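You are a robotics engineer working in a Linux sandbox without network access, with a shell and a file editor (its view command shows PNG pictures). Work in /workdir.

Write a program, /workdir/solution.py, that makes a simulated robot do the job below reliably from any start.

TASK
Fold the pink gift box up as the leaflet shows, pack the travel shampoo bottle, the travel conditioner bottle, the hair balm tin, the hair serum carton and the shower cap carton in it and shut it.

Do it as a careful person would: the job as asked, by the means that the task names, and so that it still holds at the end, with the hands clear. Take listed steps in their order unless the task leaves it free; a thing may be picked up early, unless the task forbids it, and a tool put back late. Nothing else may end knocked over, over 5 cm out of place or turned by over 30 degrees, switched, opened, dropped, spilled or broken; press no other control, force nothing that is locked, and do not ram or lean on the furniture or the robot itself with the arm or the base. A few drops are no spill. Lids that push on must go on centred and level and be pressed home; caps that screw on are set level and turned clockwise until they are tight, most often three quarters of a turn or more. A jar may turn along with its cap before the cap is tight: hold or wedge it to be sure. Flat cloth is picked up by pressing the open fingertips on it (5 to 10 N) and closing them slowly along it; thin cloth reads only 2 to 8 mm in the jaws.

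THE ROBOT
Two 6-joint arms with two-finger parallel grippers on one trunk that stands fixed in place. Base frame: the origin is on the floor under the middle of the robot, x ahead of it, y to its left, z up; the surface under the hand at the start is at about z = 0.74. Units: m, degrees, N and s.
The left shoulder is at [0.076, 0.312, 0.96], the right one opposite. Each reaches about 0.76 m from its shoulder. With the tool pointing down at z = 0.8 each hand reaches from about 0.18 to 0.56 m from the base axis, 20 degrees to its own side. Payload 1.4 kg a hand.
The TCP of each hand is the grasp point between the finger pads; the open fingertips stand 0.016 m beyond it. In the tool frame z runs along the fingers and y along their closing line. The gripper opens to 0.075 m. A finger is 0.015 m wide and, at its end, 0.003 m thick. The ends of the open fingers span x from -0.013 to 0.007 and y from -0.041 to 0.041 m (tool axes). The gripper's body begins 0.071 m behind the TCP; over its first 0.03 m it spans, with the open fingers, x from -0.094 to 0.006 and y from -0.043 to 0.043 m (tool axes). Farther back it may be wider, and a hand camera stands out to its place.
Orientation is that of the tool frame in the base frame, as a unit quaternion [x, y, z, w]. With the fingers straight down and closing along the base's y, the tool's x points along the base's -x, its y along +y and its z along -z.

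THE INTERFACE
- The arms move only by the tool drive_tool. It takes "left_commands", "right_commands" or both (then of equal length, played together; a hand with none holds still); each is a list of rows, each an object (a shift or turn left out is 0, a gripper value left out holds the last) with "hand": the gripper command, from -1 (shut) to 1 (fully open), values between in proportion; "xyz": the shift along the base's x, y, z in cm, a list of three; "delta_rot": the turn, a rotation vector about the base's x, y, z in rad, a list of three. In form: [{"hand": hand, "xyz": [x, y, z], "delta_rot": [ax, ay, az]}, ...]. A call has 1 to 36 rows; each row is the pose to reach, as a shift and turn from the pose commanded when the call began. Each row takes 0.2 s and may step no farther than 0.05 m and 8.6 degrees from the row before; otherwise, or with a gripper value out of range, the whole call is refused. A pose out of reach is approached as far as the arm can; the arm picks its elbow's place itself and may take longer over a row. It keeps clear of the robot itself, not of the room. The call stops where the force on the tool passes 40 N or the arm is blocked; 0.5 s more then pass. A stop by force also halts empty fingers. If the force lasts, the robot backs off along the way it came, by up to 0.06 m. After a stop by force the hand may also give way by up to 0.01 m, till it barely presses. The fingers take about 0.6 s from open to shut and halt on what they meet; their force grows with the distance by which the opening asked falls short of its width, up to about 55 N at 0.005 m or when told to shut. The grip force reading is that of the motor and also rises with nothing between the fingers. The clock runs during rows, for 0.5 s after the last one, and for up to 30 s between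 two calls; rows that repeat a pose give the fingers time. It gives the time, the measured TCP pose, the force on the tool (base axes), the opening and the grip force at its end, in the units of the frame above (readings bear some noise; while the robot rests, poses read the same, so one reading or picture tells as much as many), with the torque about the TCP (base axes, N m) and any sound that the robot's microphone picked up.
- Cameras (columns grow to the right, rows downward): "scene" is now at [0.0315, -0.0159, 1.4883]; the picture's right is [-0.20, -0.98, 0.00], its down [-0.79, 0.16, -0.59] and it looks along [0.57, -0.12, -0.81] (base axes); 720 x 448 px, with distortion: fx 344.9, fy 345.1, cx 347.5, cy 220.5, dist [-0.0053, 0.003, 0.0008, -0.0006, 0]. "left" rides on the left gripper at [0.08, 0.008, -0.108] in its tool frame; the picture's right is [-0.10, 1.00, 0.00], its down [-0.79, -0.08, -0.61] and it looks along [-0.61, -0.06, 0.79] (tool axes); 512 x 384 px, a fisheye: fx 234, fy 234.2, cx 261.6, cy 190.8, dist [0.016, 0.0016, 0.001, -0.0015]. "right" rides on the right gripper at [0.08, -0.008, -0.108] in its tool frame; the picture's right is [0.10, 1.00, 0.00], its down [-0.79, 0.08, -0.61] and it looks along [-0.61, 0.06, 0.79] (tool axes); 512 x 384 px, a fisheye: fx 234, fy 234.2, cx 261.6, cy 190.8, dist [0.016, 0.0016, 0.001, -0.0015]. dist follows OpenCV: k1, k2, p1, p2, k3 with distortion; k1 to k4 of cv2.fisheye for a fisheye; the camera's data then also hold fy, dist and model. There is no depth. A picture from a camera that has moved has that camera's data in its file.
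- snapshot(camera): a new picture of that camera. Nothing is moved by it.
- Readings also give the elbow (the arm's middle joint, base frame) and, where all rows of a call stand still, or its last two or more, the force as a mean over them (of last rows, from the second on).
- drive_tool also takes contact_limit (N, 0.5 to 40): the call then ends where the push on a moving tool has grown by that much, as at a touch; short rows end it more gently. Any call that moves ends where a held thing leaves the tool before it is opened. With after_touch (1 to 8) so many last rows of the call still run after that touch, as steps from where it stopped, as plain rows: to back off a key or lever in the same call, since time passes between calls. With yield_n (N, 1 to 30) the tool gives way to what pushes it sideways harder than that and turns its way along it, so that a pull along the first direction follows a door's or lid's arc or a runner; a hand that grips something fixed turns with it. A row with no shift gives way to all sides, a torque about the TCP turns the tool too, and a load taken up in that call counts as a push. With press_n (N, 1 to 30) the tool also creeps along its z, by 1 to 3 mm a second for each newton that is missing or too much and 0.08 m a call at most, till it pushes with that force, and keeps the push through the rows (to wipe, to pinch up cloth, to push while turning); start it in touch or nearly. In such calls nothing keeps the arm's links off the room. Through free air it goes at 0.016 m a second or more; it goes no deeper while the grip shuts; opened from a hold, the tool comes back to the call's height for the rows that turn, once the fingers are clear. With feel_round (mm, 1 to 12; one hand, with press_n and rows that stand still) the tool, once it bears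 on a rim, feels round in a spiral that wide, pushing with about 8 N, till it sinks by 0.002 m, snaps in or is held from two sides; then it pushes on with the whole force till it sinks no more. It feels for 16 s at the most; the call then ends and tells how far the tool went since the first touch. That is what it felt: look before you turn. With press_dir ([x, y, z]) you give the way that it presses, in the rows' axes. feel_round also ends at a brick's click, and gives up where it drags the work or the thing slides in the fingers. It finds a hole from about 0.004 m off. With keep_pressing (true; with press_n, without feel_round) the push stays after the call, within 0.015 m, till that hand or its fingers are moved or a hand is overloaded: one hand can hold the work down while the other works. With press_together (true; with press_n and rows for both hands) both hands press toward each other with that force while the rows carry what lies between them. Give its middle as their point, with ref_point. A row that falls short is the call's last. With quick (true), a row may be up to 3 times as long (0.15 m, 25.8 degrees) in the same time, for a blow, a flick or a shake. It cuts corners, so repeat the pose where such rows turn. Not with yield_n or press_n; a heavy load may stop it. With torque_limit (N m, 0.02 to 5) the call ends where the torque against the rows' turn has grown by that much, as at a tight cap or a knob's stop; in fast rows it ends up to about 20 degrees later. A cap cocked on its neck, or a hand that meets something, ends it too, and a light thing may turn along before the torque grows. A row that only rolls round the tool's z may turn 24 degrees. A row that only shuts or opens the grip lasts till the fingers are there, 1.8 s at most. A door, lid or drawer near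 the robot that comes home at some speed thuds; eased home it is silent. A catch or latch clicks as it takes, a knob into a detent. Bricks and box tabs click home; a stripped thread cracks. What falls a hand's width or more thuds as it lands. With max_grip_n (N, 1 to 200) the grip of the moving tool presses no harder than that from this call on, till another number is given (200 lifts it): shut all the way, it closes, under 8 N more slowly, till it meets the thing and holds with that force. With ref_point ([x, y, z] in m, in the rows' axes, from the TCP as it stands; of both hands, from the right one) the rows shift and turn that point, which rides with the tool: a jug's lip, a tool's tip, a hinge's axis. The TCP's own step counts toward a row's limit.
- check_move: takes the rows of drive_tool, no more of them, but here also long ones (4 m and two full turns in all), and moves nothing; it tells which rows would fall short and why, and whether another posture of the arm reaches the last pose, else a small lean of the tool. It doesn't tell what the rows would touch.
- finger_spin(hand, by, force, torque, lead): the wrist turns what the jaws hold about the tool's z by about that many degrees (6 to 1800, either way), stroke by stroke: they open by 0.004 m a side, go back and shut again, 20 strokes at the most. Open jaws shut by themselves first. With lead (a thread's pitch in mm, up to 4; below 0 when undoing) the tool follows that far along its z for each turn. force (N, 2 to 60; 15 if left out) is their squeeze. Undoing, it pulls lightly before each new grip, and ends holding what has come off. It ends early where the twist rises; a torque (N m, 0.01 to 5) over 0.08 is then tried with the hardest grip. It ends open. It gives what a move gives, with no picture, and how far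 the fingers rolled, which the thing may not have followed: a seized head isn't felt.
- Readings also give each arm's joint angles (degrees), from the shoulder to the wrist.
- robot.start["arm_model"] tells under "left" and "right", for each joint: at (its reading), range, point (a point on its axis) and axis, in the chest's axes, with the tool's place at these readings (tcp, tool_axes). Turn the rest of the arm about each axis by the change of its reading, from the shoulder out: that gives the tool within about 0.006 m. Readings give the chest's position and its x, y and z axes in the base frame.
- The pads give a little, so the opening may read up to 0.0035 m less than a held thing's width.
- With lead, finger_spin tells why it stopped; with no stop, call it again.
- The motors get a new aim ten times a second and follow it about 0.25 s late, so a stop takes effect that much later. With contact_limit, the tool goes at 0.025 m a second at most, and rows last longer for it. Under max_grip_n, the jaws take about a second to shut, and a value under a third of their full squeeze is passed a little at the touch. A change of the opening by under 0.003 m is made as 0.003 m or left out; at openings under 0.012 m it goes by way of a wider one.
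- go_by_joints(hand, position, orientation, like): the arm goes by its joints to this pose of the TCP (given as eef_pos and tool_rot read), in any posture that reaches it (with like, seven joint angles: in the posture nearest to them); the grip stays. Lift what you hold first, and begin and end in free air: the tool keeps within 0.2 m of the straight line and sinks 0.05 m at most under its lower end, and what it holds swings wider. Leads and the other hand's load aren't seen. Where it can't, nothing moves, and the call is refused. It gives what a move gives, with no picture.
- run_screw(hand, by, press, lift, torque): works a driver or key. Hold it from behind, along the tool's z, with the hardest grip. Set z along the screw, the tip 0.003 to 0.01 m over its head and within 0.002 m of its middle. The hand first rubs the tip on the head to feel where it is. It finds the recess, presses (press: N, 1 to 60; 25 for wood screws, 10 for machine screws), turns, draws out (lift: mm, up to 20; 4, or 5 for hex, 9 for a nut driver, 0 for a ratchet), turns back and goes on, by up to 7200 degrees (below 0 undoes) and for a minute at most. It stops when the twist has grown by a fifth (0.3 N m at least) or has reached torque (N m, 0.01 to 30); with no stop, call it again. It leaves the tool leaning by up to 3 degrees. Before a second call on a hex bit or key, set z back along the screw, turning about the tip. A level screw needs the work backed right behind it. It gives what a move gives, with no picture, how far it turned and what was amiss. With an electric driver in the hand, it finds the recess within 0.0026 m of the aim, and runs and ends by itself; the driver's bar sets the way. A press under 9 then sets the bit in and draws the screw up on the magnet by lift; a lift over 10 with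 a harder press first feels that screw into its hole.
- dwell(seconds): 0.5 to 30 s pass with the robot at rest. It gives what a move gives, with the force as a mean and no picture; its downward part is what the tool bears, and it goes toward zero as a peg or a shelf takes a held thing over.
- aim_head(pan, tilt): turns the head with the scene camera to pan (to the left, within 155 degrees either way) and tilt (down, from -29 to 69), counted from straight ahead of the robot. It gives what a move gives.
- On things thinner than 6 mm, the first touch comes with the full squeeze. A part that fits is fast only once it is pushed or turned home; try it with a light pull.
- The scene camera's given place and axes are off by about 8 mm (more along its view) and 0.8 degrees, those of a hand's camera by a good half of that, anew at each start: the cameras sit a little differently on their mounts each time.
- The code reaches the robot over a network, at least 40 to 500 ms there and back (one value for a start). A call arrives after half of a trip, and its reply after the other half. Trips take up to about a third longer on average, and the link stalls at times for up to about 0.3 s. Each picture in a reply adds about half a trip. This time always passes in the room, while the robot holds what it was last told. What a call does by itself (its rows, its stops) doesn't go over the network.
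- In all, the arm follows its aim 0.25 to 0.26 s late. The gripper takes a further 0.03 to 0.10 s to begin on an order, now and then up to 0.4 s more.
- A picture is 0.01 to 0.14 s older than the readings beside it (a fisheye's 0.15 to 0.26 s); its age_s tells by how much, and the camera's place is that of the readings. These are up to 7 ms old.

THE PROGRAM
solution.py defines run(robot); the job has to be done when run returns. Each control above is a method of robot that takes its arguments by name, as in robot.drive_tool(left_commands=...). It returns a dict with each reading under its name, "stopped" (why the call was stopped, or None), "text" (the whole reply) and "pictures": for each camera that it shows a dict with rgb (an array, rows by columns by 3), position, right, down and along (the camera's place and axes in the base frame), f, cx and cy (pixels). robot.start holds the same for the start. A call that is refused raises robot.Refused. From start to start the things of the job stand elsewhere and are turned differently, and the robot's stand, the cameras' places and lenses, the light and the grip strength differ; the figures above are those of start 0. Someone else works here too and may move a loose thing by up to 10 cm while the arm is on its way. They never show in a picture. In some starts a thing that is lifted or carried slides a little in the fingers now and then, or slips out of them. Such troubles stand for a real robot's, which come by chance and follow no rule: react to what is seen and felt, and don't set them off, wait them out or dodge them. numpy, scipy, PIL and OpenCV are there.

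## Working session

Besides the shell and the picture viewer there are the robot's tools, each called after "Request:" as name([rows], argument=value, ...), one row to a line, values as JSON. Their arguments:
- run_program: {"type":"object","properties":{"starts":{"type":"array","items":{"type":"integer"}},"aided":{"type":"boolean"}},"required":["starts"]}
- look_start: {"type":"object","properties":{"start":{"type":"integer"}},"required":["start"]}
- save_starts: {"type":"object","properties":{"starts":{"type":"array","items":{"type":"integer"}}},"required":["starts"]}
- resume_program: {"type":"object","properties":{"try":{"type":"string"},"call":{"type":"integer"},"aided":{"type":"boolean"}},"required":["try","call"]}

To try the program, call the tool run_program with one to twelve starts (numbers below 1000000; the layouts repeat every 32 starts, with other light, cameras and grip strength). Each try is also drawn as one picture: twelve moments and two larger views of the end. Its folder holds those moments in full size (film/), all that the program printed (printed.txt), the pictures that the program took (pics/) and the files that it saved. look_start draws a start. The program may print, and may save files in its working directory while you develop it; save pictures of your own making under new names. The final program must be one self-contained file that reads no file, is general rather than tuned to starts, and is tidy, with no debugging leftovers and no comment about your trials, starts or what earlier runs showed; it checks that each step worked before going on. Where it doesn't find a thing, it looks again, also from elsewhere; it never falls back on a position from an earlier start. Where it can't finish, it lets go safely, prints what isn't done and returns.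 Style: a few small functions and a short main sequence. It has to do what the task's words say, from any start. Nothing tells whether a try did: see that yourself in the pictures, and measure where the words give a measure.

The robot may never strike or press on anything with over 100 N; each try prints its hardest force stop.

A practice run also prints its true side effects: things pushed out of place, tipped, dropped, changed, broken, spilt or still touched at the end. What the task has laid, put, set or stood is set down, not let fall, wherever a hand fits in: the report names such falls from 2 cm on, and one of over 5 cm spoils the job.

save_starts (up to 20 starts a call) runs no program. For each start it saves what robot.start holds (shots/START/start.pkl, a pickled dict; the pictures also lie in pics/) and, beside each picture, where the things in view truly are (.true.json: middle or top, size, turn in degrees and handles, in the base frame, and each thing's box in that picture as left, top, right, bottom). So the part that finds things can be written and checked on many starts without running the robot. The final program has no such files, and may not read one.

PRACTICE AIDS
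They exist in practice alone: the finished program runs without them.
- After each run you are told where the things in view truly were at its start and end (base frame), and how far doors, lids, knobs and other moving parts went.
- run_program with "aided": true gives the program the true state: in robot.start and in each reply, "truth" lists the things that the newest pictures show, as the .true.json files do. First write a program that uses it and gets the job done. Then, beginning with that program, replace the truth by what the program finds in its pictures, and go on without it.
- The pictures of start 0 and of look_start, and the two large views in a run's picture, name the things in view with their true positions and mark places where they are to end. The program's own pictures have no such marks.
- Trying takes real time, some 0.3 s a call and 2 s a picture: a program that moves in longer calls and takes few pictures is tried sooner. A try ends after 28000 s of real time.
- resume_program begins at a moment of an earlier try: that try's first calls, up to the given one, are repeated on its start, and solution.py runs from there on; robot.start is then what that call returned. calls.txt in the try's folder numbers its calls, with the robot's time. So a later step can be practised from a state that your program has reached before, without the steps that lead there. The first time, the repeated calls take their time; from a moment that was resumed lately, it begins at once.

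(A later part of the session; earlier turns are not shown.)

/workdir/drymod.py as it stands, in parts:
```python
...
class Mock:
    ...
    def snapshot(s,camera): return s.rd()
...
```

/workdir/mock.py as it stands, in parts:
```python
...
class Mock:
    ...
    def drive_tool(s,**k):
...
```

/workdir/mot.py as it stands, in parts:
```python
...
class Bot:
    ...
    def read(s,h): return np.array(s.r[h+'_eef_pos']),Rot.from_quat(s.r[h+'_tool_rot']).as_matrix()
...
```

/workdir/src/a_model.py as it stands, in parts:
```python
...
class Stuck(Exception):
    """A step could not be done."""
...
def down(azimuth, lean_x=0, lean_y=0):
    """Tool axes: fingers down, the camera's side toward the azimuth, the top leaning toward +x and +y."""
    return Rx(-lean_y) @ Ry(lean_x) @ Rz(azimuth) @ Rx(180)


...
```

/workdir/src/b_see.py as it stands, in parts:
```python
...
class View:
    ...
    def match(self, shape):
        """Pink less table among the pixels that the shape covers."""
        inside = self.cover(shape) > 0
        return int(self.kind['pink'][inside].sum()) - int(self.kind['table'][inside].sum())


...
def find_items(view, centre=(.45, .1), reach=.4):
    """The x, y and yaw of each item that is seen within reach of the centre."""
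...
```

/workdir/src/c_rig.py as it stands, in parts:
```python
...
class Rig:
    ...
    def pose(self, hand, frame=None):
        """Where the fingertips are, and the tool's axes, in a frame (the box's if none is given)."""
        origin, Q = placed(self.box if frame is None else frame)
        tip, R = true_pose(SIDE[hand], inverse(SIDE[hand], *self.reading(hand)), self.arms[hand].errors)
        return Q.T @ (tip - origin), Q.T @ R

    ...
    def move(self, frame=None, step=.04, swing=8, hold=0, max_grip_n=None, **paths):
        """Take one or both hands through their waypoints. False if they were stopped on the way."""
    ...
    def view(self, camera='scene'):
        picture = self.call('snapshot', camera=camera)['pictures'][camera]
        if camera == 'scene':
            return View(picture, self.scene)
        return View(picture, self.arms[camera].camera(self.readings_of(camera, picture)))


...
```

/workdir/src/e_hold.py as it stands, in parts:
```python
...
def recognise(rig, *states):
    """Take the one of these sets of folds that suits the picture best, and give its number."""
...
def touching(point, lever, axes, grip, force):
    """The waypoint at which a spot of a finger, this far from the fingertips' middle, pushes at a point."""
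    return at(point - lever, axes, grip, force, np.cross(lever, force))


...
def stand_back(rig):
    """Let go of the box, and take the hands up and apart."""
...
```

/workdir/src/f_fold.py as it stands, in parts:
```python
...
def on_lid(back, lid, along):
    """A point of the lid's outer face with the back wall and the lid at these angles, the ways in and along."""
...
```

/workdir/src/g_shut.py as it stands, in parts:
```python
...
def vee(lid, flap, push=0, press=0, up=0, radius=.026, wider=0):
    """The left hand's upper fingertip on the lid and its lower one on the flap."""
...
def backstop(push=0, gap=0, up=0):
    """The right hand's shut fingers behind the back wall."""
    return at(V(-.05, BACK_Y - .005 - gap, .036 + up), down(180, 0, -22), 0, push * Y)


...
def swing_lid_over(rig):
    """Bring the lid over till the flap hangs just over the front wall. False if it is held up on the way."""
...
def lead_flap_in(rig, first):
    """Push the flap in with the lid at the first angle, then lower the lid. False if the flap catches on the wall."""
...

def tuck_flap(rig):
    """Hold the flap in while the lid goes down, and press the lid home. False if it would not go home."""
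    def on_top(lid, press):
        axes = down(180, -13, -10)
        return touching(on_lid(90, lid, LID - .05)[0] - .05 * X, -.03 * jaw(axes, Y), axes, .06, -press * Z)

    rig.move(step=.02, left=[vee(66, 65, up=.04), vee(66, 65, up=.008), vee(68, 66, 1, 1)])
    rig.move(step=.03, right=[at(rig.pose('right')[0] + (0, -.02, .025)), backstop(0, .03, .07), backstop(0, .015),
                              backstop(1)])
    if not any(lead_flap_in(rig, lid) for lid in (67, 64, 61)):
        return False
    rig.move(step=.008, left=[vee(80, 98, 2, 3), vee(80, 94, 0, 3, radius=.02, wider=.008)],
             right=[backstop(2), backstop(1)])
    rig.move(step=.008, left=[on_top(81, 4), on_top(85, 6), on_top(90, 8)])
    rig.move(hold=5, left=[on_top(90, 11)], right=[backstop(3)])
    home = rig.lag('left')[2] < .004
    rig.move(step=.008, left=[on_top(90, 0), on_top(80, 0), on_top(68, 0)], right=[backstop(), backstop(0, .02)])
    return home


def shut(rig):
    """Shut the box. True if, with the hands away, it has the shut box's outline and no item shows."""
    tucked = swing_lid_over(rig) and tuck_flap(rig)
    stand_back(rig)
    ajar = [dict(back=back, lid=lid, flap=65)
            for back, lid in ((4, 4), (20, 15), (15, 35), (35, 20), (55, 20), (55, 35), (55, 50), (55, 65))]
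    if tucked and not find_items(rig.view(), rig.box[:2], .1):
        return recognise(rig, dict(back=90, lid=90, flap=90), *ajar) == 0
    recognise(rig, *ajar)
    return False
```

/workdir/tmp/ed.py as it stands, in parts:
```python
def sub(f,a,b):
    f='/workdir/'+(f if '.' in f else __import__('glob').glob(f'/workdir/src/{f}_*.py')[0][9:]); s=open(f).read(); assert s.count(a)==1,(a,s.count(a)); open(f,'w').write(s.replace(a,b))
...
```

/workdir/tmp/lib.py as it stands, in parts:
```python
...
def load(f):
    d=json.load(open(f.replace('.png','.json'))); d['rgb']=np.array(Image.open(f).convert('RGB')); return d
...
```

```bash
cd /workdir; sed -n 1,60p src/a_model.py | grep -n -i "wing\|SIDE_X\|WALL\|LID\|EAR_Y\|FRONT_Y\|BACK_Y"; grep -n -i "wing" src/a_model.py; sed -n 198,220p src/a_model.py; for d in runs/08[23]_start*; do echo -n "$d: "; for c in blue green orange purple white; do grep -o " $c\[[^]]*\]" <(grep -v '^  =' $d/log.txt | awk '/^== 19/{exit} {print}') | tail -1 | tr '\n' ' '; done; echo; done | head -3; grep -n "def pack" -B75 -A40 src/*.py | grep -n "def " 
```

```text
4:middle of the box's floor, +y toward the front wall and +x toward the side that is far from the robot.
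145:FRONT_Y, BACK_Y, WING_X = .0867, -.0866, .0873
170:        'lid': ('back', -.1356 * Y, -Y, rectangle(-WING_X, WING_X, -.2985, -.1356)),
179:                ('wing', 'lid', s * WING_X * X, s * X,
180:                 [(WING_X, -.141), (.105, -.15), (.119, -.166), (.128, -.186), (.128, -.274), (WING_X, -.287)])):
def centred(length, width):
    return rectangle(-length / 2, length / 2, -width / 2, width / 2)


Item = namedtuple('Item', 'colour paint length width body labels place')
BOTTLE = (.09, .036, rectangle(-.045, .028, -.018, .018),
          [rectangle(-.036, .02, -.012, .012), rectangle(.03, .045, -.012, .012)])
THICK = .02                                     # of the items
TOP = TABLE + THICK
ITEMS = {   # paint: colour in percent of the table's; place: where it goes in the box, lying along x
    'travel shampoo bottle': Item('purple', (70, 55, 105), *BOTTLE, (.029, -.051)),
    'travel conditioner bottle': Item('orange', (115, 88, 58), *BOTTLE, (.029, -.004)),
    'hair serum carton': Item('green', (45, 70, 55), .078, .026, centred(.078, .026), [centred(.068, .019)],
                              (.032, .044)),
    'shower cap carton': Item('blue', (60, 80, 115), .06, .042, centred(.06, .042), [centred(.05, .036)],
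                              (-.046, .042)),
    'hair balm tin': Item('white', (98, 104, 116), .051, .051,
                          [(.0255 * cos(a), .0255 * sin(a)) for a in range(0, 360, 10)], [centred(.038, .032)],
                          (-.049, -.03))}


def finger_shape():
    """The open fingers as their camera sees them, in tool axes from the fingertips."""
runs/082_start70:  blue[364 39 3 -5 0]  green[443 36 5 174 0]  orange[409 -8 3 172 180]  purple[429 -58 3 175 0]  white[351 -32 13 -100 27] 
runs/082_start71:  blue[352 42 3 177 1]  green[427 43 4 176 1]  orange[423 -7 3 176 0]  purple[420 -54 3 -4 1]  white[344 -29 5 90 1] 
runs/082_start72:  blue[351 33 2 -5 0]  green[429 31 5 175 0]  orange[422 -18 3 -15 1]  purple[416 -64 11 -5 90]  white[340 -36 4 -165 0] 
7:src/d_items.py-126-def grasp(rig, name, pose, axes, opening):
17:src/d_items.py-136-def let_go(rig, name, margin):
23:src/d_items.py-142-def put(rig, name, place, lean, floor=0, margin=.02):
25:src/d_items.py-144-    def moved(tip, step):
38:src/d_items.py-157-def make_room(rig):
53:src/d_items.py-172-def is_inside(rig, pose):
57:src/d_items.py-176-def place_for(rig, name):
61:src/d_items.py-180-def is_packed(rig, name, pose):
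67:src/d_items.py-186-def next_to_pack(rig, found, names):
69:src/d_items.py-188-    def rank(name):
76:src/d_items.py:195:def pack(rig):
```

```bash
cd /workdir; cat > solution.py <<'E'
def show(r):
    print(r['left_eef_pos'], r['left_contact_force'], r['stopped'], [(t['name'][14:], t.get('now')) for t in r.get('truth', []) if any(w in t['name'] for w in ('wing', 'lid', 'back wall'))], [t['centre'] for t in r.get('truth', []) if 'shower' in t['name'] or t['name']=='pink gift box'])
def run(robot):
    show(robot.snapshot(camera='scene'))
    for i in range(7):
        robot.drive_tool(left_commands=[{'xyz':[0,0,-.25]},{'xyz':[0,0,-.5]},{'xyz':[0,0,-.5]},{'xyz':[0,0,-.5]}])
        show(robot.snapshot(camera='scene'))
E
cat > tmp/places.py <<'E'
import re,glob,sys,pickle,numpy as np
rows=[]
for d in sorted(glob.glob('runs/0[78]*_start*')):
    try: f=open(d+'/data.pkl','rb')
    except: continue
    if not re.match(r'runs/0(7[5-9]|8[0-3])',d): continue
    recs=[]
    try:
        while 1: recs.append(pickle.load(f))
    except EOFError: pass
    idx=[i for i,x in enumerate(recs) if x[0]=='state' and x[1]==19]
    if not idx: continue
    loc=[x for x in recs[idx[0]:] if x[0]=='loc']
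    if not loc: continue
    T=loc[0][5]; b=T['box']; a=np.radians(b['yaw']-180); R=np.array([[np.cos(a),np.sin(a)],[-np.sin(a),np.cos(a)]])
    row=[]
    for n in ('travel shampoo bottle','travel conditioner bottle','hair serum carton','shower cap carton','hair balm tin'):
        t=T[n]; p=R@(np.array(t['centre'][:2])-b['centre'][:2])*1000; w=np.radians(t['yaw']-b['yaw'])
        e=25.5 if 'tin' in n else 500*(t['size'][0]*abs(np.cos(w))+(t['size'][1] if 'carton' in n else .024)*abs(np.sin(w)))
        row+=[p[0]-e,p[0]+e,p[1]]
    rows.append(row); print(d[5:],' '.join(f'{v:5.1f}'+(' |' if i%3==2 else '') for i,v in enumerate(row)))
rows=np.array(rows); np.set_printoptions(precision=1,suppress=True,linewidth=200); print(rows.mean(0)); print(rows.std(0)); print(rows.min(0)); print(rows.max(0))
E
python3 tmp/places.py | tail -34; sed -n 126,235p src/d_items.py
```

```text
080_start51 -14.7  75.3 -47.5 | -14.7  75.3  -2.4 |  -5.9  72.1  46.1 | -71.8 -11.8  41.5 | -71.2 -20.2 -28.1 |
080_start53 -17.5  72.5 -50.8 | -13.7  76.7  -4.3 |  -7.7  70.3  43.9 | -74.1 -13.4  41.3 | -75.0 -24.0 -30.4 |
080_start54 -14.5  75.5 -49.0 | -15.9  74.5  -3.0 |  -5.9  72.1  43.4 | -73.9 -13.9  40.0 | -73.6 -22.6 -29.4 |
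080_start55 -17.6  72.8 -51.8 | -14.4  75.6  -5.4 |  -5.8  72.6  43.1 | -71.1 -10.4  41.6 | -76.2 -25.2 -28.5 |
080_start56 -16.4  73.6 -50.1 | -15.7  74.3  -3.0 |  -8.0  70.0  44.3 | -75.1 -15.1  43.0 | -74.6 -23.6 -29.5 |
080_start57 -15.6  74.8 -51.6 | -17.9  72.9  -4.6 |  -6.1  72.8  43.1 | -74.0 -13.2  39.4 | -74.0 -23.0 -30.3 |
082_start70 -13.7  76.7 -51.0 | -39.0  51.8  -3.4 |  -3.4  74.6  44.0 | -73.6 -12.9  38.7 | -74.3 -23.3 -33.3 |
082_start71 -16.4  73.6 -50.1 | -16.7  73.3  -3.0 |  -9.2  68.8  47.2 | -76.4 -15.7  41.9 | -74.5 -23.5 -30.5 |
082_start72 -17.9  72.5 -49.4 | -15.8  76.9  -3.8 |  -7.8  70.6  45.5 | -76.7 -16.0  39.4 | -75.5 -24.5 -31.4 |
082_start73 -14.3  75.7 -51.5 | -13.8  76.2  -2.4 |  -4.2  73.8  42.9 | -72.2 -12.2  41.8 | -74.0 -23.0 -30.6 |
082_start74 -12.9  77.5 -48.9 | -14.6  75.4  -1.8 |  -6.7  71.7  44.6 | -72.7 -12.7  42.8 | -71.5 -20.5 -31.0 |
082_start75 -14.4  75.6 -51.5 | -15.5  74.5  -4.4 |  -9.0  69.4  44.8 | -72.8 -12.8  41.4 | -76.1 -25.1 -29.5 |
082_start76 -16.9  73.5 -49.3 | -17.7  72.7  -3.1 | -10.7  67.8  44.2 | -73.9 -13.1  40.7 | -73.5 -22.5 -31.2 |
082_start77 -12.6  77.4 -49.9 | -13.5  76.5  -2.7 |  -6.8  71.6  45.6 | -78.9 -18.2  41.1 | -74.6 -23.6 -30.3 |
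082_start78 -14.6  75.8 -50.0 | -12.9  77.5  -3.8 |  -6.0  72.0  44.4 | -72.0 -12.0  42.2 | -71.6 -20.6 -29.3 |
082_start79 -14.8  75.6 -50.1 | -17.6  72.8  -4.1 |  -6.7  71.7  44.6 | -76.9 -16.2  41.4 | -71.6 -20.6 -30.0 |
082_start80 -14.0  76.8 -49.4 | -12.8  77.6  -3.2 |  -8.1  70.3  45.9 | -76.2 -15.5  42.2 | -70.1 -19.1 -29.0 |
082_start81 -14.4  75.6 -51.5 | -12.5  77.9  -6.2 |  -5.8  72.6  43.1 | -76.7 -16.7  40.1 | -72.0 -21.0 -31.2 |
083_start82 -12.5  77.5 -50.9 | -13.4  76.6  -3.7 |  -5.7  72.3  46.7 | -74.6 -14.6  41.6 | -73.6 -22.6 -30.2 |
083_start83 -14.9  75.5 -49.1 | -15.8  74.6  -1.9 |  -7.8  70.6  45.5 | -75.9 -15.2  41.5 | -71.6 -20.6 -30.0 |
083_start84 -13.4  76.6 -49.9 | -14.0  76.4  -1.8 |  -7.2  71.2  44.3 | -74.0 -14.0  42.0 | -72.6 -21.6 -29.4 |
083_start85 -17.4  72.6 -50.2 | -13.9  76.1  -0.8 |  -7.0  71.0  44.3 | -71.1 -11.1  43.2 | -73.4 -22.4 -31.4 |
083_start86 -16.0  74.8 -50.2 | -14.5  75.5  -2.8 |  -5.3  72.7  42.8 | -75.5 -15.5  40.5 | -75.6 -24.6 -30.4 |
083_start87 -16.8  74.0 -51.7 | -12.4  77.6  -5.2 |  -5.9  72.5  44.1 | -74.0 -13.2  39.4 | -73.0 -22.0 -30.3 |
083_start88 -16.8  73.6 -50.3 | -15.6  74.8  -3.9 |  -7.7  70.7  44.5 | -76.1 -14.7  39.5 | -73.5 -22.5 -31.2 |
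083_start89 -17.4  72.6 -51.8 | -14.6  75.4  -3.4 |  -5.9  72.5  44.1 | -76.8 -16.8  42.1 | -74.0 -23.0 -30.3 |
083_start90 -12.0  78.4 -47.8 | -12.9  77.5  -1.6 |  -4.0  74.4  47.9 | -73.0 -12.2  41.8 | -73.6 -22.6 -30.2 |
083_start91 -13.7  76.7 -51.0 | -15.6  74.8  -3.9 |  -7.6  70.8  43.5 | -75.8 -15.1  40.5 | -74.6 -23.6 -30.3 |
083_start92 -13.4  76.6 -50.9 | -16.7  73.3  -3.0 |  -6.4  72.1  46.4 | -71.0 -11.0  42.2 | -73.7 -22.7 -27.4 |
083_start93 -16.8  73.6 -50.3 | -14.9  75.9  -2.8 |  -7.6  70.8  43.5 | -72.9 -12.1  40.8 | -72.5 -21.5 -31.1 |
[-15.2  75.1 -50.3 -15.7  74.6  -3.4  -7.1  71.2  44.4 -74.5 -14.1  41.3 -73.7 -22.7 -30.3]
[1.7 1.7 1.3 3.9 3.9 1.2 1.7 1.7 1.3 1.9 1.8 1.1 1.5 1.5 1.1]
[-18.7  71.7 -54.  -39.   51.8  -6.3 -12.2  66.2  41.  -78.9 -18.2  38.7 -76.4 -25.4 -33.3]
[-12.   78.4 -47.5 -12.4  77.9  -0.8  -3.4  74.6  47.9 -71.  -10.4  43.2 -70.1 -19.1 -27.4]
def grasp(rig, name, pose, axes, opening):
    rig.move(WORLD, step=.02, hold=2, left=[at(V(*pose[:2], high), axes, opening) for high in (.05, .03, GRASP_HIGH)])
    rig.set_grip('left', 0, ITEM_GRIP)
    if holds(rig, name) and rig.move(WORLD, left=[at(V(*pose[:2], CARRY_HIGH))], step=.025, max_grip_n=ITEM_GRIP):
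        if holds(rig, name):
            return -np.degrees(np.arcsin(axes[2, 0]))
    let_go(rig, name, opening - ITEMS[name].width)
    return None


def let_go(rig, name, margin):
    rig.set_grip('left', max(ITEMS[name].width, rig.opening('left')) + margin, 200)
    here = rig.pose('left', WORLD)[0]
    rig.move(WORLD, left=[at(V(*here[:2], max(here[2], CARRY_HIGH)))], step=.025)


def put(rig, name, place, lean, floor=0, margin=.02):
    """Set the held item down at a place, or just beside if it meets something. False if it was lost on the way."""
    def moved(tip, step):
        way = [at(tip, down(180, -lean))]
        return holds(rig, name) and rig.move(place, step, hold=2, max_grip_n=ITEM_GRIP, left=way)

    for x, y in ((0, 0), (0, 0), (0, .006), (0, -.006), (-.006, 0), (.005, 0), (0, 0)):
        lowered = moved(V(x, y, CARRY_HIGH), .03) and moved(V(x, y, floor + GRASP_HIGH), .015)
        if lowered and rig.lag('left')[2] < .009:
            break
    carried = holds(rig, name)
    let_go(rig, name, margin)
    return carried


def make_room(rig):
    """Lay aside the items that lie where the box will be folded."""
    for _ in range(10):
        found, bare = look_for(rig, ITEMS)
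        names = [name for name in found if in_the_way(name, found[name])]
        if not names:
            return True
        name = min(names, key=lambda name: distance(found[name]))
        spot = free_spot(name, bare)
        lean = pick(rig, name, found[name], bare, spot)
        if lean is not None:
            put(rig, name, spot, lean)
    return False


def is_inside(rig, pose):
    return np.all(abs(Rz(-rig.box[2])[:2, :2] @ (pose[:2] - rig.box[:2])) < .08)


def place_for(rig, name):
    return rig.box + Rz(rig.box[2]) @ (*ITEMS[name].place, 0)


def is_packed(rig, name, pose):
    """Whether an item was set down at its place, clear of the lid's wings and flap, or is in and past setting right."""
    off = abs(Rz(-rig.box[2]) @ (pose - place_for(rig, name)))
    return (name in rig.packed and all(off[:2] < (.0075, .01))) or (is_inside(rig, pose) and rig.handled[name] > 4)


def next_to_pack(rig, found, names):
    """First what lies fallen or askew in the box; then the tin, which is hard to see on others; then the nearest."""
    def rank(name):
        far = distance(found[name])
        return not is_inside(rig, found[name]), not (ITEMS[name].colour == 'white' and far < .55), far

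    return min(names, key=rank)


def pack(rig):
    """Set the items down at their places in the open box."""
    for _ in range(12):
        found, bare = look_for(rig, set(ITEMS) - rig.packed)
        locate(rig)
        loose = [name for name in found if not is_packed(rig, name, found[name])]
        rig.packed = rig.packed.union(found).difference(loose)
        if not loose:
            return len(rig.packed) == len(ITEMS)
        name = next_to_pack(rig, found, loose)
        lean = pick(rig, name, found[name], bare, place_for(rig, name), .011 if is_inside(rig, found[name]) else .024)
        if lean is not None:
            locate(rig)
            if put(rig, name, place_for(rig, name), lean, 2 * HALF, .005):
                rig.packed.add(name)
    return False
```

Request:
resume_program(try="086_start99", call=425, aided=true)

```text
start 99: the program crashed; ended at 874 s after 1 calls; force stops 0; side effects: care box back is still touched; care box lid is still touched; picture: runs/089_start99/film.png
truly, at the start (base frame, m): pink gift box middle [0.466, -0.191, 0.741], turned -169.0 degrees; travel shampoo bottle middle [0.433, 0.159, 0.75], turned -39.0 degrees; pink gift box inside top [0.467, -0.192, 0.743], turned -169.0 degrees; travel conditioner bottle middle [0.256, 0.093, 0.75], turned -95.0 degrees; hair balm tin middle [0.319, 0.217, 0.75], turned -7.0 degrees; hair serum carton middle [0.606, 0.055, 0.75], turned -70.0 degrees; shower cap carton middle [0.56, 0.261, 0.749], turned 174.0 degrees; pink gift box right front ear middle [0.331, -0.103, 0.741], turned to -0.0 degrees (shut 90.0, open 0.0); pink gift box right side middle [0.352, -0.213, 0.741], turned to 0.0 degrees (shut 90.0, open 0.0); pink gift box front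 wall middle [0.445, -0.082, 0.741], turned to -0.0 degrees (shut 90.0, open 0.0); pink gift box wall top middle [0.439, -0.054, 0.741], turned to -0.0 degrees (shut 90.0, open 0.0); pink gift box inner wall middle [0.434, -0.027, 0.741], turned to -0.0 degrees (shut 90.0, open 0.0); pink gift box right back ear middle [0.374, -0.322, 0.741], turned to 0.0 degrees (shut 90.0, open 0.0); pink gift box back wall middle [0.488, -0.3, 0.741], turned to -0.0 degrees (shut 90.0, open 0.0); pink gift box left front ear middle [0.558, -0.058, 0.741], turned to -0.0 degrees (shut 90.0, open 0.0); pink gift box left side middle [0.58, -0.168, 0.741], turned to 0.0 degrees (shut 90.0, open 0.0)
truly, at the end (base frame, m): pink gift box middle [0.41, 0.003, 0.741], turned 174.0 degrees; pink gift box right back ear middle [0.338, -0.074, 0.766], turned to 89.4 degrees (shut 90.0, open 0.0); pink gift box back wall middle [0.401, -0.085, 0.766], turned to 87.0 degrees (shut 90.0, open 0.0); pink gift box right lid wing middle [0.327, 0.009, 0.78], turned to 99.7 degrees (shut 90.0, open 0.0); pink gift box lid flap middle [0.418, 0.077, 0.787], turned to 90.6 degrees (shut 90.0, open 0.0); pink gift box wall top middle [0.419, 0.086, 0.791], turned to 78.3 degrees (shut 90.0, open 0.0); pink gift box lid middle [0.41, -0.005, 0.799], turned to 87.2 degrees (shut 90.0, open 0.0); pink gift box right side middle [0.319, 0.012, 0.766], turned to 89.4 degrees (shut 90.0, open 0.0); pink gift box inner wall middle [0.419, 0.082, 0.768], turned to 100.7 degrees (shut 90.0, open 0.0); pink gift box front wall middle [0.419, 0.089, 0.766], turned to 89.5 degrees (shut 90.0, open 0.0); pink gift box left side middle [0.502, -0.007, 0.766], turned to 88.7 degrees (shut 90.0, open 0.0);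 leaflet middle [0.774, -0.139, 0.873], turned -92.0 degrees
truly, parts that move: pink gift box right front ear turns from 90 (shut) to 0 (open) degrees: -0 at the start, -0 to -0 on the way, -0 at the end; pink gift box right side turns from 90 (shut) to 0 (open) degrees: 0 at the start, 0 to 89.4 on the way, 89.4 at the end; pink gift box front wall turns from 90 (shut) to 0 (open) degrees: -0 at the start, -0 to 89.5 on the way, 89.5 at the end; pink gift box wall top turns from 90 (shut) to 0 (open) degrees: -0 at the start, -0 to 78.3 on the way, 78.3 at the end; pink gift box inner wall turns from 90 (shut) to 0 (open) degrees: -0 at the start, -0 to 100.7 on the way, 100.7 at the end; pink gift box right back ear turns from 90 (shut) to 0 (open) degrees: 0 at the start, 0 to 89.4 on the way, 89.4 at the end; pink gift box back wall turns from 90 (shut) to 0 (open) degrees: -0 at the start, -0 to 87 on the way, 87 at the end; pink gift box left front ear turns from 90 (shut) to 0 (open) degrees: -0 at the start, -0 to -0 on the way, -0 at the end
Traceback (most recent call last):
  File "solution.py", line 4, in run
    show(robot.snapshot(camera='scene'))
    ~~~~^^^^^^^^^^^^^^^^^^^^^^^^^^^^^^^^
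  File "solution.py", line 2, in show
    print(r['left_eef_pos'], r['left_contact_force'], r['stopped'], [(t['name'][14:], t.get('now')) for t in r.get('truth', []) if any(w in t['name'] for w in ('wing', 'lid', 'back wall'))], [t['centre'] for t in r.get('truth', []) if 'shower' in t['name'] or t['name']=='pink gift box'])
          ~^^^^^^^^^^^^^^^^
KeyError: 'left_eef_pos'
```

```bash
cd /workdir; cat > solution.py <<'E'
def show(r):
    print([(t['name'][14:], t.get('now')) for t in r.get('truth', []) if any(w in t['name'] for w in ('wing', 'lid', 'back wall'))], [t['centre'] for t in r.get('truth', []) if 'shower' in t['name'] or t['name']=='pink gift box'])
def run(robot):
    show(robot.snapshot(camera='scene'))
    for i in range(7):
        r=robot.drive_tool(left_commands=[{'xyz':[0,0,-.25]},{'xyz':[0,0,-.5]},{'xyz':[0,0,-.5]},{'xyz':[0,0,-.5]}])
        print(r['left_eef_pos'], r['left_contact_force'], r['stopped'],end=' ')
        show(robot.snapshot(camera='scene'))
E
for d in runs/08[23]_start*; do awk '/^== 19/{exit} /find_items/{a=$0} /= locate/{b=$0} END{print a, b}' $d/log.txt; done
```

```text
  = find_items blue[0 -9 3] green[0 -8 0] purple[1 -8 1]   = locate err[-1 -9 2] 
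  = find_items orange[4 -8 0] green[6 -9 2] blue[4 -7 -1] purple[3 -9 0]   = locate err[3 -8 -1] 
  = find_items green[6 -3 1] orange[4 -2 -1] blue[5 -2 1] purple[4 -1 1]   = locate err[5 -1 1] 
  = find_items white[-7 -11 0] blue[-4 -10 -1] green[-3 -12 -1] orange[-5 -12 -1] purple[-6 -10 -1]   = locate err[-4 -11 -1] 
  = find_items white[0 -5 0] orange[3 -4 0] blue[2 -5 0] green[4 -5 -1] purple[3 -5 1]   = locate err[2 -4 1] 
  = find_items orange[-2 0 1] blue[-3 -2 1] green[0 -1 0] purple[-2 1 1]   = locate err[-3 0 1] 
  = find_items blue[2 6 1] orange[2 7 1] purple[2 7 1] green[5 6 1]   = locate err[0 7 1] 
  = find_items white[0 -4 0] green[1 -5 1] orange[0 -5 0] purple[0 -3 2]   = locate err[-1 -4 1] 
  = find_items white[-7 -4 0] green[-3 -4 0] blue[-4 -4 0] orange[-4 -2 1] purple[-4 -3 1]   = locate err[-4 -3 0] 
  = find_items green[3 1 1] orange[4 2 1] blue[2 -1 1] purple[3 2 1]   = locate err[2 2 1] 
  = find_items white[-3 -1 0] green[-1 -1 0] orange[-2 1 0] blue[-2 -1 0] purple[-2 1 1]   = locate err[-2 0 1] 
  = find_items green[1 -7 2] orange[1 -6 0] blue[2 -8 1] purple[2 -6 1]   = locate err[2 -8 1] 
  = find_items white[-14 3 0] blue[-11 3 0] green[-11 4 0] orange[-14 3 2] purple[-13 4 2]   = locate err[-13 3 1] 
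  = find_items white[-6 2 0] orange[-5 2 1] green[-3 2 1] blue[-3 2 1] purple[-3 3 -1]   = locate err[-5 3 1] 
  = find_items green[2 -9 -1] orange[0 -10 1] blue[0 -7 0] purple[0 -8 0]   = locate err[0 -8 0] 
  = find_items orange[-5 2 2] blue[-3 2 0] purple[-2 2 0] green[-1 3 0]   = locate err[-4 2 0] 
  = find_items white[-4 1 0] green[-1 3 0] orange[-2 1 2] blue[-2 1 0] purple[-2 1 0]   = locate err[-2 1 0] 
  = find_items orange[-3 0 -1] green[-1 1 0] blue[-2 0 0] purple[-3 1 1]   = locate err[-3 0 0] 
  = find_items blue[-1 5 -2] orange[-2 4 1] green[0 3 1] purple[-3 5 -1]   = locate err[-3 4 1] 
  = find_items white[9 -15 0] green[10 -12 0] orange[10 -14 1] blue[11 -13 -1] purple[10 -14 1]   = locate err[10 -12 0] 
  = find_items white[-5 -6 0] orange[-4 -4 1] blue[-3 -4 1] green[-2 -6 -1] purple[-3 -4 1]   = locate err[-4 -4 1] 
  = find_items blue[-1 -4 -1] green[-1 -4 1] orange[-3 -3 1] purple[-3 -3 1]   = locate err[-3 -3 1] 
  = find_items white[1 -2 0] orange[1 -2 0] blue[0 0 0] green[3 -1 1] purple[1 -2 0]   = locate err[0 0 0] 
  = find_items orange[-6 -1 2] blue[-6 -2 1] green[-4 -1 1] purple[-5 -2 1]   = locate err[-6 -2 1] 
```

Request:
resume_program(try="086_start99", call=425, aided=true)

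```text
start 99: the program ran to its end; ended at 886 s after 15 calls; force stops 0; side effects: care box back is still touched; care box lid is still touched; picture: runs/090_start99/film.png
truly, at the start (base frame, m): pink gift box middle [0.466, -0.191, 0.741], turned -169.0 degrees; travel shampoo bottle middle [0.433, 0.159, 0.75], turned -39.0 degrees; pink gift box inside top [0.467, -0.192, 0.743], turned -169.0 degrees; travel conditioner bottle middle [0.256, 0.093, 0.75], turned -95.0 degrees; hair balm tin middle [0.319, 0.217, 0.75], turned -7.0 degrees; hair serum carton middle [0.606, 0.055, 0.75], turned -70.0 degrees; shower cap carton middle [0.56, 0.261, 0.749], turned 174.0 degrees; pink gift box right front ear middle [0.331, -0.103, 0.741], turned to -0.0 degrees (shut 90.0, open 0.0); pink gift box right side middle [0.352, -0.213, 0.741], turned to 0.0 degrees (shut 90.0, open 0.0); pink gift box front wall middle [0.445, -0.082, 0.741], turned to -0.0 degrees (shut 90.0, open 0.0); pink gift box wall top middle [0.439, -0.054, 0.741], turned to -0.0 degrees (shut 90.0, open 0.0); pink gift box inner wall middle [0.434, -0.027, 0.741], turned to -0.0 degrees (shut 90.0, open 0.0); pink gift box right back ear middle [0.374, -0.322, 0.741], turned to 0.0 degrees (shut 90.0, open 0.0); pink gift box back wall middle [0.488, -0.3, 0.741], turned to -0.0 degrees (shut 90.0, open 0.0); pink gift box left front ear middle [0.558, -0.058, 0.741], turned to -0.0 degrees (shut 90.0, open 0.0); pink gift box left side middle [0.58, -0.168, 0.741], turned to 0.0 degrees (shut 90.0, open 0.0)
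truly, at the end (base frame, m): pink gift box middle [0.411, 0.003, 0.741], turned 174.0 degrees; shower cap carton middle [0.372, 0.05, 0.752], turned 174.0 degrees; pink gift box right back ear middle [0.338, -0.074, 0.766], turned to 89.4 degrees (shut 90.0, open 0.0); pink gift box back wall middle [0.401, -0.085, 0.766], turned to 87.1 degrees (shut 90.0, open 0.0); pink gift box right lid wing middle [0.33, 0.008, 0.779], turned to 108.1 degrees (shut 90.0, open 0.0); pink gift box lid flap middle [0.418, 0.077, 0.784], turned to 90.1 degrees (shut 90.0, open 0.0); pink gift box wall top middle [0.419, 0.086, 0.791], turned to 78.3 degrees (shut 90.0, open 0.0); pink gift box right side middle [0.319, 0.012, 0.766], turned to 89.4 degrees (shut 90.0, open 0.0); pink gift box lid middle [0.41, -0.005, 0.797], turned to 88.2 degrees (shut 90.0, open 0.0); pink gift box inner wall middle [0.419, 0.082, 0.768], turned to 100.7 degrees (shut 90.0, open 0.0); pink gift box front wall middle [0.42, 0.089, 0.766], turned to 89.5 degrees (shut 90.0, open 0.0); pink gift box left side middle [0.502, -0.007, 0.766], turned to 88.7 degrees (shut 90.0, open 0.0); leaflet middle [0.774, -0.139, 0.873], turned -92.0 degrees
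truly, parts that move: pink gift box right front ear turns from 90 (shut) to 0 (open) degrees: -0 at the start, -0 to -0 on the way, -0 at the end; pink gift box right side turns from 90 (shut) to 0 (open) degrees: 0 at the start, 0 to 89.4 on the way, 89.4 at the end; pink gift box front wall turns from 90 (shut) to 0 (open) degrees: -0 at the start, -0 to 89.5 on the way, 89.5 at the end; pink gift box wall top turns from 90 (shut) to 0 (open) degrees: -0 at the start, -0 to 78.3 on the way, 78.3 at the end; pink gift box inner wall turns from 90 (shut) to 0 (open) degrees: -0 at the start, -0 to 100.7 on the way, 100.7 at the end; pink gift box right back ear turns from 90 (shut) to 0 (open) degrees: 0 at the start, 0 to 89.4 on the way, 89.4 at the end; pink gift box back wall turns from 90 (shut) to 0 (open) degrees: -0 at the start, -0 to 87.1 on the way, 87.1 at the end; pink gift box left front ear turns from 90 (shut) to 0 (open) degrees: -0 at the start, -0 to -0 on the way, -0 at the end
[('back wall', 87.0), ('right lid wing', 99.6), ('lid flap', 90.6), ('lid', 87.2)] [[0.41, 0.003, 0.741]]
[0.3519, 0.0348, 0.8253] [0.0, 0.5, 16.3] None [('back wall', 87.0), ('right lid wing', 100.1), ('lid flap', 90.6), ('lid', 87.3)] [[0.41, 0.003, 0.741]]
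[0.3519, 0.0347, 0.8246] [-1.4, 0.8, 19.0] None [('back wall', 87.0), ('right lid wing', 100.9), ('lid flap', 90.5), ('lid', 87.4)] [[0.41, 0.003, 0.741]]
[0.3526, 0.035, 0.8238] [-2.7, 0.6, 22.1] None [('back wall', 87.0), ('right lid wing', 101.8), ('lid flap', 90.5), ('lid', 87.5)] [[0.41, 0.003, 0.741]]
[0.3525, 0.0348, 0.8233] [-1.4, 1.4, 23.4] None [('back wall', 87.0), ('right lid wing', 102.9), ('lid flap', 90.4), ('lid', 87.6)] [[0.41, 0.003, 0.741]]
[0.3525, 0.0345, 0.8224] [-2.8, 1.8, 25.0] None [('back wall', 87.0), ('right lid wing', 104.3), ('lid flap', 90.3), ('lid', 87.7)] [[0.411, 0.003, 0.741]]
[0.3526, 0.0344, 0.8216] [-2.7, 2.5, 27.7] None [('back wall', 87.0), ('right lid wing', 105.9), ('lid flap', 90.3), ('lid', 87.9)] [[0.411, 0.003, 0.741]]
[0.3519, 0.0351, 0.8179] [-2.4, 3.3, 28.4] None [('back wall', 87.1), ('right lid wing', 107.9), ('lid flap', 90.1), ('lid', 88.2)] [[0.411, 0.003, 0.741], [0.372, 0.05, 0.752]]
```

```bash
cd /workdir; cat > solution.py <<'E'
def show(r):
    print([(t['name'][14:], t.get('now')) for t in r.get('truth', []) if any(w in t['name'] for w in ('wing', 'lid', 'back wall'))], [t['centre'] for t in r.get('truth', []) if 'shower' in t['name'] or t['name']=='pink gift box'])
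def go(robot,dz):
    n=int(abs(dz)/.8)+1
    r=robot.drive_tool(left_commands=[{'xyz':[0,0,dz*min(1,(i+1)/n)]} for i in range(n+3)])
    print(dz,r['left_eef_pos'], r['left_contact_force'], r['stopped'],end=' ')
    show(robot.snapshot(camera='scene'))
def run(robot):
    for dz in (-3.5,7,-3.5,-1,-2.5,7,-3.5,-1):
        go(robot,dz)
E
```

```text
(no output)
```

Request:
resume_program(try="086_start99", call=425, aided=true)

```text
start 99: the program ran to its end; ended at 894 s after 16 calls; force stops 0; side effects: care box lid is still touched; picture: runs/091_start99/film.png
truly, at the start (base frame, m): pink gift box middle [0.466, -0.191, 0.741], turned -169.0 degrees; travel shampoo bottle middle [0.433, 0.159, 0.75], turned -39.0 degrees; pink gift box inside top [0.467, -0.192, 0.743], turned -169.0 degrees; travel conditioner bottle middle [0.256, 0.093, 0.75], turned -95.0 degrees; hair balm tin middle [0.319, 0.217, 0.75], turned -7.0 degrees; hair serum carton middle [0.606, 0.055, 0.75], turned -70.0 degrees; shower cap carton middle [0.56, 0.261, 0.749], turned 174.0 degrees; pink gift box right front ear middle [0.331, -0.103, 0.741], turned to -0.0 degrees (shut 90.0, open 0.0); pink gift box right side middle [0.352, -0.213, 0.741], turned to 0.0 degrees (shut 90.0, open 0.0); pink gift box front wall middle [0.445, -0.082, 0.741], turned to -0.0 degrees (shut 90.0, open 0.0); pink gift box wall top middle [0.439, -0.054, 0.741], turned to -0.0 degrees (shut 90.0, open 0.0); pink gift box inner wall middle [0.434, -0.027, 0.741], turned to -0.0 degrees (shut 90.0, open 0.0); pink gift box right back ear middle [0.374, -0.322, 0.741], turned to 0.0 degrees (shut 90.0, open 0.0); pink gift box back wall middle [0.488, -0.3, 0.741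], turned to -0.0 degrees (shut 90.0, open 0.0); pink gift box left front ear middle [0.558, -0.058, 0.741], turned to -0.0 degrees (shut 90.0, open 0.0); pink gift box left side middle [0.58, -0.168, 0.741], turned to 0.0 degrees (shut 90.0, open 0.0)
truly, at the end (base frame, m): pink gift box middle [0.407, 0.006, 0.741], turned 174.0 degrees; pink gift box right back ear middle [0.334, -0.071, 0.766], turned to 89.4 degrees (shut 90.0, open 0.0); pink gift box back wall middle [0.398, -0.081, 0.766], turned to 87.6 degrees (shut 90.0, open 0.0); pink gift box wall top middle [0.416, 0.089, 0.791], turned to 78.4 degrees (shut 90.0, open 0.0); pink gift box right side middle [0.316, 0.015, 0.766], turned to 89.7 degrees (shut 90.0, open 0.0); pink gift box right lid wing middle [0.323, 0.01, 0.768], turned to 99.0 degrees (shut 90.0, open 0.0); pink gift box inner wall middle [0.416, 0.085, 0.768], turned to 100.6 degrees (shut 90.0, open 0.0); pink gift box lid flap middle [0.415, 0.08, 0.764], turned to 85.0 degrees (shut 90.0, open 0.0); pink gift box front wall middle [0.416, 0.092, 0.766], turned to 89.5 degrees (shut 90.0, open 0.0); pink gift box lid middle [0.406, -0.001, 0.787], turned to 94.7 degrees (shut 90.0, open 0.0); pink gift box left side middle [0.498, -0.004, 0.766], turned to 89.7 degrees (shut 90.0, open 0.0); leaflet middle [0.774, -0.139, 0.873], turned -92.0 degrees
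truly, parts that move: pink gift box right front ear turns from 90 (shut) to 0 (open) degrees: -0 at the start, -0 to -0 on the way, -0 at the end; pink gift box right side turns from 90 (shut) to 0 (open) degrees: 0 at the start, 0 to 89.7 on the way, 89.7 at the end; pink gift box front wall turns from 90 (shut) to 0 (open) degrees: -0 at the start, -0 to 89.5 on the way, 89.5 at the end; pink gift box wall top turns from 90 (shut) to 0 (open) degrees: -0 at the start, -0 to 78.4 on the way, 78.4 at the end; pink gift box inner wall turns from 90 (shut) to 0 (open) degrees: -0 at the start, -0 to 100.7 on the way, 100.6 at the end; pink gift box right back ear turns from 90 (shut) to 0 (open) degrees: 0 at the start, 0 to 89.8 on the way, 89.4 at the end; pink gift box back wall turns from 90 (shut) to 0 (open) degrees: -0 at the start, -0 to 87.9 on the way, 87.6 at the end; pink gift box left front ear turns from 90 (shut) to 0 (open) degrees: -0 at the start, -0 to -0 on the way, -0 at the end
-3.5 [0.3512, 0.0358, 0.8189] [-2.0, 1.8, 28.9] None [('back wall', 87.0), ('right lid wing', 100.8), ('lid flap', 90.5), ('lid', 87.4)] [[0.41, 0.003, 0.741]]
7 [0.3407, 0.0467, 0.8299] [-0.4, 0.7, 0.7] None [('back wall', 87.0), ('right lid wing', 99.6), ('lid flap', 90.7), ('lid', 87.0)] [[0.407, 0.006, 0.741]]
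-3.5 [0.3409, 0.0467, 0.8108] [-0.4, -0.2, 8.5] None [('back wall', 87.9), ('right lid wing', 99.1), ('lid flap', 85.3), ('lid', 94.5)] [[0.407, 0.006, 0.741]]
-1 [0.3413, 0.0469, 0.8098] [-0.9, 0.2, 14.8] None [('back wall', 87.6), ('right lid wing', 99.1), ('lid flap', 85.1), ('lid', 94.7)] [[0.407, 0.006, 0.741]]
-2.5 [0.3415, 0.0464, 0.8074] [-2.4, 2.1, 25.2] None [('back wall', 87.6), ('right lid wing', 99.1), ('lid flap', 85.0), ('lid', 94.8)] [[0.407, 0.006, 0.741]]
7 [0.3381, 0.05, 0.8238] [0.6, -0.4, 0.0] None [('back wall', 87.6), ('right lid wing', 99.0), ('lid flap', 85.1), ('lid', 94.7)] [[0.407, 0.006, 0.741]]
-3.5 [0.341, 0.0469, 0.8107] [-0.7, -0.7, 11.3] None [('back wall', 87.6), ('right lid wing', 99.0), ('lid flap', 85.0), ('lid', 94.7)] [[0.407, 0.006, 0.741]]
-1 [0.3412, 0.0472, 0.8097] [0.2, -0.2, 15.8] None [('back wall', 87.6), ('right lid wing', 99.0), ('lid flap', 85.0), ('lid', 94.7)] [[0.407, 0.006, 0.741]]
```

```bash
cd /workdir; cat tmp/ed.py; python3 - <<'E'
import sys; sys.path.insert(0,'tmp')
from ed import sub
sub('a',"*BOTTLE, (.029, -.051))","*BOTTLE, (.028, -.051))")
sub('a',"*BOTTLE, (.029, -.004))","*BOTTLE, (.028, -.004))")
sub('a',"(.032, .044))","(.033, .044))")
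sub('a',"(-.046, .042))","(-.044, .042))")
s=open('src/g_shut.py').read()
i=s.index('def tuck_flap')
s=s[:i]+'''def tuck_flap(rig):
    """Hold the flap in while the lid goes down. False if it would not go in."""
    rig.move(step=.02, left=[vee(66, 65, up=.04), vee(66, 65, up=.008), vee(68, 66, 1, 1)])
    rig.move(step=.03, right=[at(rig.pose('right')[0] + (0, -.02, .025)), backstop(0, .03, .07), backstop(0, .015),
                              backstop(1)])
    if not any(lead_flap_in(rig, lid) for lid in (67, 64, 61)):
        return False
    rig.move(step=.008, left=[vee(80, 98, 2, 3), vee(80, 94, 0, 3, radius=.02, wider=.008)],
             right=[backstop(2), backstop(1)])
    return True


def press_lid(rig):
    """Press the lid home. A firm press, eased off again, shifts an item on whose edge a wing has come down."""
    def on_top(lid, press):
        axes = down(180, -13, -10)
        return touching(on_lid(90, lid, LID - .05)[0] - .05 * X, -.03 * jaw(axes, Y), axes, .06, -press * Z)

    for firm in (0, 22, 25, 28):
        if firm:
            rig.move(step=.008, hold=8, left=[on_top(90, firm)])
            rig.move(step=.008, left=[on_top(86, 4), on_top(81, 0)])
        rig.move(step=.008, left=[on_top(81, 4), on_top(85, 6), on_top(90, 8)])
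        rig.move(hold=5, left=[on_top(90, 11)], right=[backstop(3)])
        home = rig.lag('left')[2] < .004
        if home:
            break
    rig.move(step=.008, left=[on_top(90, 0), on_top(80, 0), on_top(68, 0)], right=[backstop(), backstop(0, .02)])
    return home


def shut(rig):
    """Shut the box. True if, with the hands away, it has the shut box's outline and no item shows."""
    tucked = swing_lid_over(rig) and tuck_flap(rig)
    home = tucked and press_lid(rig)
    stand_back(rig)
    ajar = [dict(back=back, lid=lid, flap=65)
            for back, lid in ((4, 4), (20, 15), (15, 35), (35, 20), (55, 20), (55, 35), (55, 50), (55, 65))]
    if not tucked or find_items(rig.view(), rig.box[:2], .1):
        recognise(rig, *ajar)
        return False
    stays_down = recognise(rig, dict(back=90, lid=90, flap=90), *ajar) == 0
    if stays_down and not home:
        raise Stuck('the lid would not go right home')
    return stays_down
'''
open('src/g_shut.py','w').write(s)
E
grep -n "def move" -A32 src/*.py; grep -h "tuck_flap" runs/083_start8[2-9]/log.txt | grep "F\[" | awk '{print $3,$4}' | grep -v lead | sort | awk '{a[$1]=a[$1]" "$2} END{for(k in a) print k,a[k]}' | cut -c1-400
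```

```text
def sub(f,a,b):
    f='/workdir/'+(f if '.' in f else __import__('glob').glob(f'/workdir/src/{f}_*.py')[0][9:]); s=open(f).read(); assert s.count(a)==1,(a,s.count(a)); open(f,'w').write(s.replace(a,b))
def cut(f,a,z,b):
    "replace from a up to (not including) z; z=None: to the end"
    f='/workdir/'+(f if '.' in f else __import__('glob').glob(f'/workdir/src/{f}_*.py')[0][9:]); s=open(f).read(); assert s.count(a)==1,(a,s.count(a)); i=s.index(a); j=len(s) if z is None else s.index(z,i+1); open(f,'w').write(s[:i]+b+s[j:])
src/c_rig.py:99:    def move(self, frame=None, step=.04, swing=8, hold=0, max_grip_n=None, **paths):
src/c_rig.py-100-        """Take one or both hands through their waypoints. False if they were stopped on the way."""
src/c_rig.py-101-        origin, Q = placed(self.box if frame is None else frame)
src/c_rig.py-102-        for hand in paths:
src/c_rig.py-103-            if self.arms[hand].upset:
src/c_rig.py-104-                self.settle(hand)
src/c_rig.py-105-        legs, aims = [], {hand: self.arms[hand].aim for hand in paths}
src/c_rig.py-106-        for i in range(max(map(len, paths.values()))):
src/c_rig.py-107-            points = {hand: path[min(i, len(path) - 1)] for hand, path in paths.items()}
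src/c_rig.py-108-            aims = {hand: (aims[hand][0] if w.tip is None else origin + Q @ w.tip,
src/c_rig.py-109-                           aims[hand][1] if w.axes is None else Q @ w.axes,
src/c_rig.py-110-                           np.r_[Q @ w.force, Q @ w.torque]) for hand, w in points.items()}
src/c_rig.py-111-            legs.append((aims, {hand: w.grip for hand, w in points.items()}))
src/c_rig.py-112-        for _ in range(4):
src/c_rig.py-113-            rows = [(i, row, grips) for i, (aims, grips) in enumerate(legs) for row in self.rows(aims, step, swing)]
src/c_rig.py-114-            pushing = {hand: arm.aim for hand, arm in self.arms.items() if arm.aim[2].any()}
src/c_rig.py-115-            leg = self.play(rows + rows[-1:] * hold, {'max_grip_n': max_grip_n} if max_grip_n else {})
src/c_rig.py-116-            self.stopped = leg is not None
src/c_rig.py-117-            if max_grip_n or 'left the tool' not in (self.reply['stopped'] or ''):
src/c_rig.py-118-                break
src/c_rig.py-119-            legs = [({**pushing, **aims}, grips) for aims, grips in legs[leg:]]
src/c_rig.py-120-        return not self.stopped
src/c_rig.py-121-
src/c_rig.py-122-    def rows(self, aims, step, swing):
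src/c_rig.py-123-        """The poses to tell the arms on the way to new aims, in steps that they accept."""
src/c_rig.py-124-        arms = {hand: self.arms[hand] for hand in aims}
src/c_rig.py-125-        count = max(max(norm(aims[h][0] - arm.aim[0]) / step, norm(rotvec(aims[h][1] @ arm.aim[1].T)) / swing,
src/c_rig.py-126-                        norm(arm.command(*aims[h])[0] - arm.command(*arm.aim)[0]) / step / 2,
src/c_rig.py-127-                        norm((aims[h][2] - arm.aim[2])[:3]) / 6)
src/c_rig.py-128-                    for h, arm in arms.items())
src/c_rig.py-129-        count = max(1, int(np.ceil(count - 1e-6)))
src/c_rig.py-130-        way = {h: [arm.command(*arm.between(arm.aim, aims[h], t)) for t in np.linspace(0, 1, count + 1)[1:]]
src/c_rig.py-131-               for h, arm in arms.items()}
--
src/d_items.py:144:    def moved(tip, step):
src/d_items.py-145-        way = [at(tip, down(180, -lean))]
src/d_items.py-146-        return holds(rig, name) and rig.move(place, step, hold=2, max_grip_n=ITEM_GRIP, left=way)
src/d_items.py-147-
src/d_items.py-148-    for x, y in ((0, 0), (0, 0), (0, .006), (0, -.006), (-.006, 0), (.005, 0), (0, 0)):
src/d_items.py-149-        lowered = moved(V(x, y, CARRY_HIGH), .03) and moved(V(x, y, floor + GRASP_HIGH), .015)
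src/d_items.py-150-        if lowered and rig.lag('left')[2] < .009:
src/d_items.py-151-            break
src/d_items.py-152-    carried = holds(rig, name)
src/d_items.py-153-    let_go(rig, name, margin)
src/d_items.py-154-    return carried
src/d_items.py-155-
src/d_items.py-156-
src/d_items.py-157-def make_room(rig):
src/d_items.py-158-    """Lay aside the items that lie where the box will be folded."""
src/d_items.py-159-    for _ in range(10):
src/d_items.py-160-        found, bare = look_for(rig, ITEMS)
src/d_items.py-161-        names = [name for name in found if in_the_way(name, found[name])]
src/d_items.py-162-        if not names:
src/d_items.py-163-            return True
src/d_items.py-164-        name = min(names, key=lambda name: distance(found[name]))
src/d_items.py-165-        spot = free_spot(name, bare)
src/d_items.py-166-        lean = pick(rig, name, found[name], bare, spot)
src/d_items.py-167-        if lean is not None:
src/d_items.py-168-            put(rig, name, spot, lean)
src/d_items.py-169-    return False
src/d_items.py-170-
src/d_items.py-171-
src/d_items.py-172-def is_inside(rig, pose):
src/d_items.py-173-    return np.all(abs(Rz(-rig.box[2])[:2, :2] @ (pose[:2] - rig.box[:2])) < .08)
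src/d_items.py-174-
src/d_items.py-175-
src/d_items.py-176-def place_for(rig, name):
shut>tuck_flap:1668  l[-2 l[-4 l[-4 l[-4 l[-4 l[-4 l[-5 l[-5
shut>tuck_flap:1670  l[-3 l[-3 l[-4 l[-4 l[-4 l[-5 l[-5 l[-5
shut>tuck_flap:1671  l[-2 l[-3 l[-3 l[-4 l[-5 l[-5 l[-5 l[-6
shut>tuck_flap:1663  l[-2 l[-2 l[-2 l[-2 l[-2 l[-2 l[-3 l[-6
shut>tuck_flap:1673  l[-1 l[-1 l[-1 l[-1 l[-1 l[-2 l[0 l[0
shut>tuck_flap:1664  r[-2 r[0 r[1 r[1 r[1 r[1 r[2 r[4
```

```bash
cd /workdir; grep -h "^== end" runs/083_start*/log.txt; for s in 70 71 72 73 74 75; do python3 -c "
import json,glob
f=sorted(glob.glob('runs/082_start$s/pics/*_scene.json'))[0]; d=json.load(open(f)); print($s,f,d['position'],d.get('f'),d.get('cx'))"; done; grep -n "class Rig" -A16 src/c_rig.py
```

```text
== end robot 826s real 1785s from 03:14:13
== end robot 888s real 1749s from 03:16:46
== end robot 878s real 1784s from 03:16:45
== end robot 935s real 1840s from 03:15:18
== end robot 828s real 1807s from 03:14:18
== end robot 799s real 1721s from 03:15:28
== end robot 732s real 1586s from 03:15:32
== end robot 903s real 1777s from 03:16:39
== end robot 816s real 1866s from 03:14:18
== end robot 962s real 1932s from 03:14:17
== end robot 709s real 1563s from 03:15:32
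== end robot 979s real 1858s from 03:16:45
70 runs/082_start70/pics/000_scene.json [0.0239, 0.005, 1.4788] 367.8 347.5
71 runs/082_start71/pics/000_scene.json [0.0204, 0.0115, 1.4763] 359.8 347.5
72 runs/082_start72/pics/000_scene.json [0.0287, -0.006, 1.4836] 383.8 347.5
73 runs/082_start73/pics/000_scene.json [0.023, -0.0345, 1.486] 300.7 347.5
74 runs/082_start74/pics/000_scene.json [0.0359, 0.0037, 1.4917] 316.1 347.5
75 runs/082_start75/pics/000_scene.json [0.0288, 0.0094, 1.484] 342.9 347.5
58:class Rig:
59-    """The robot, with what is known of its arms, its scene camera and the box."""
60-
61-    def __init__(self, robot):
62-        self.robot, self.reply, self.clicks = robot, dict(robot.start), 0
63-        self.arms = {hand: Arm(hand) for hand in SIDE}
64-        self.box, self.folds, self.scene, self.held = WORLD, {}, None, None
65-        self.packed, self.handled, self.stopped = set(), Counter(), False
66-        for hand in SIDE:
67-            self.stay(hand)
68-
69-    def call(self, control, **arguments):
70-        reply = getattr(self.robot, control)(**arguments)
71-        self.reply.update(reply)
72-        self.clicks += sum(line.count('click') for line in reply['text'].split('\n') if 'heard' in line)
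73-        return reply
74-
```

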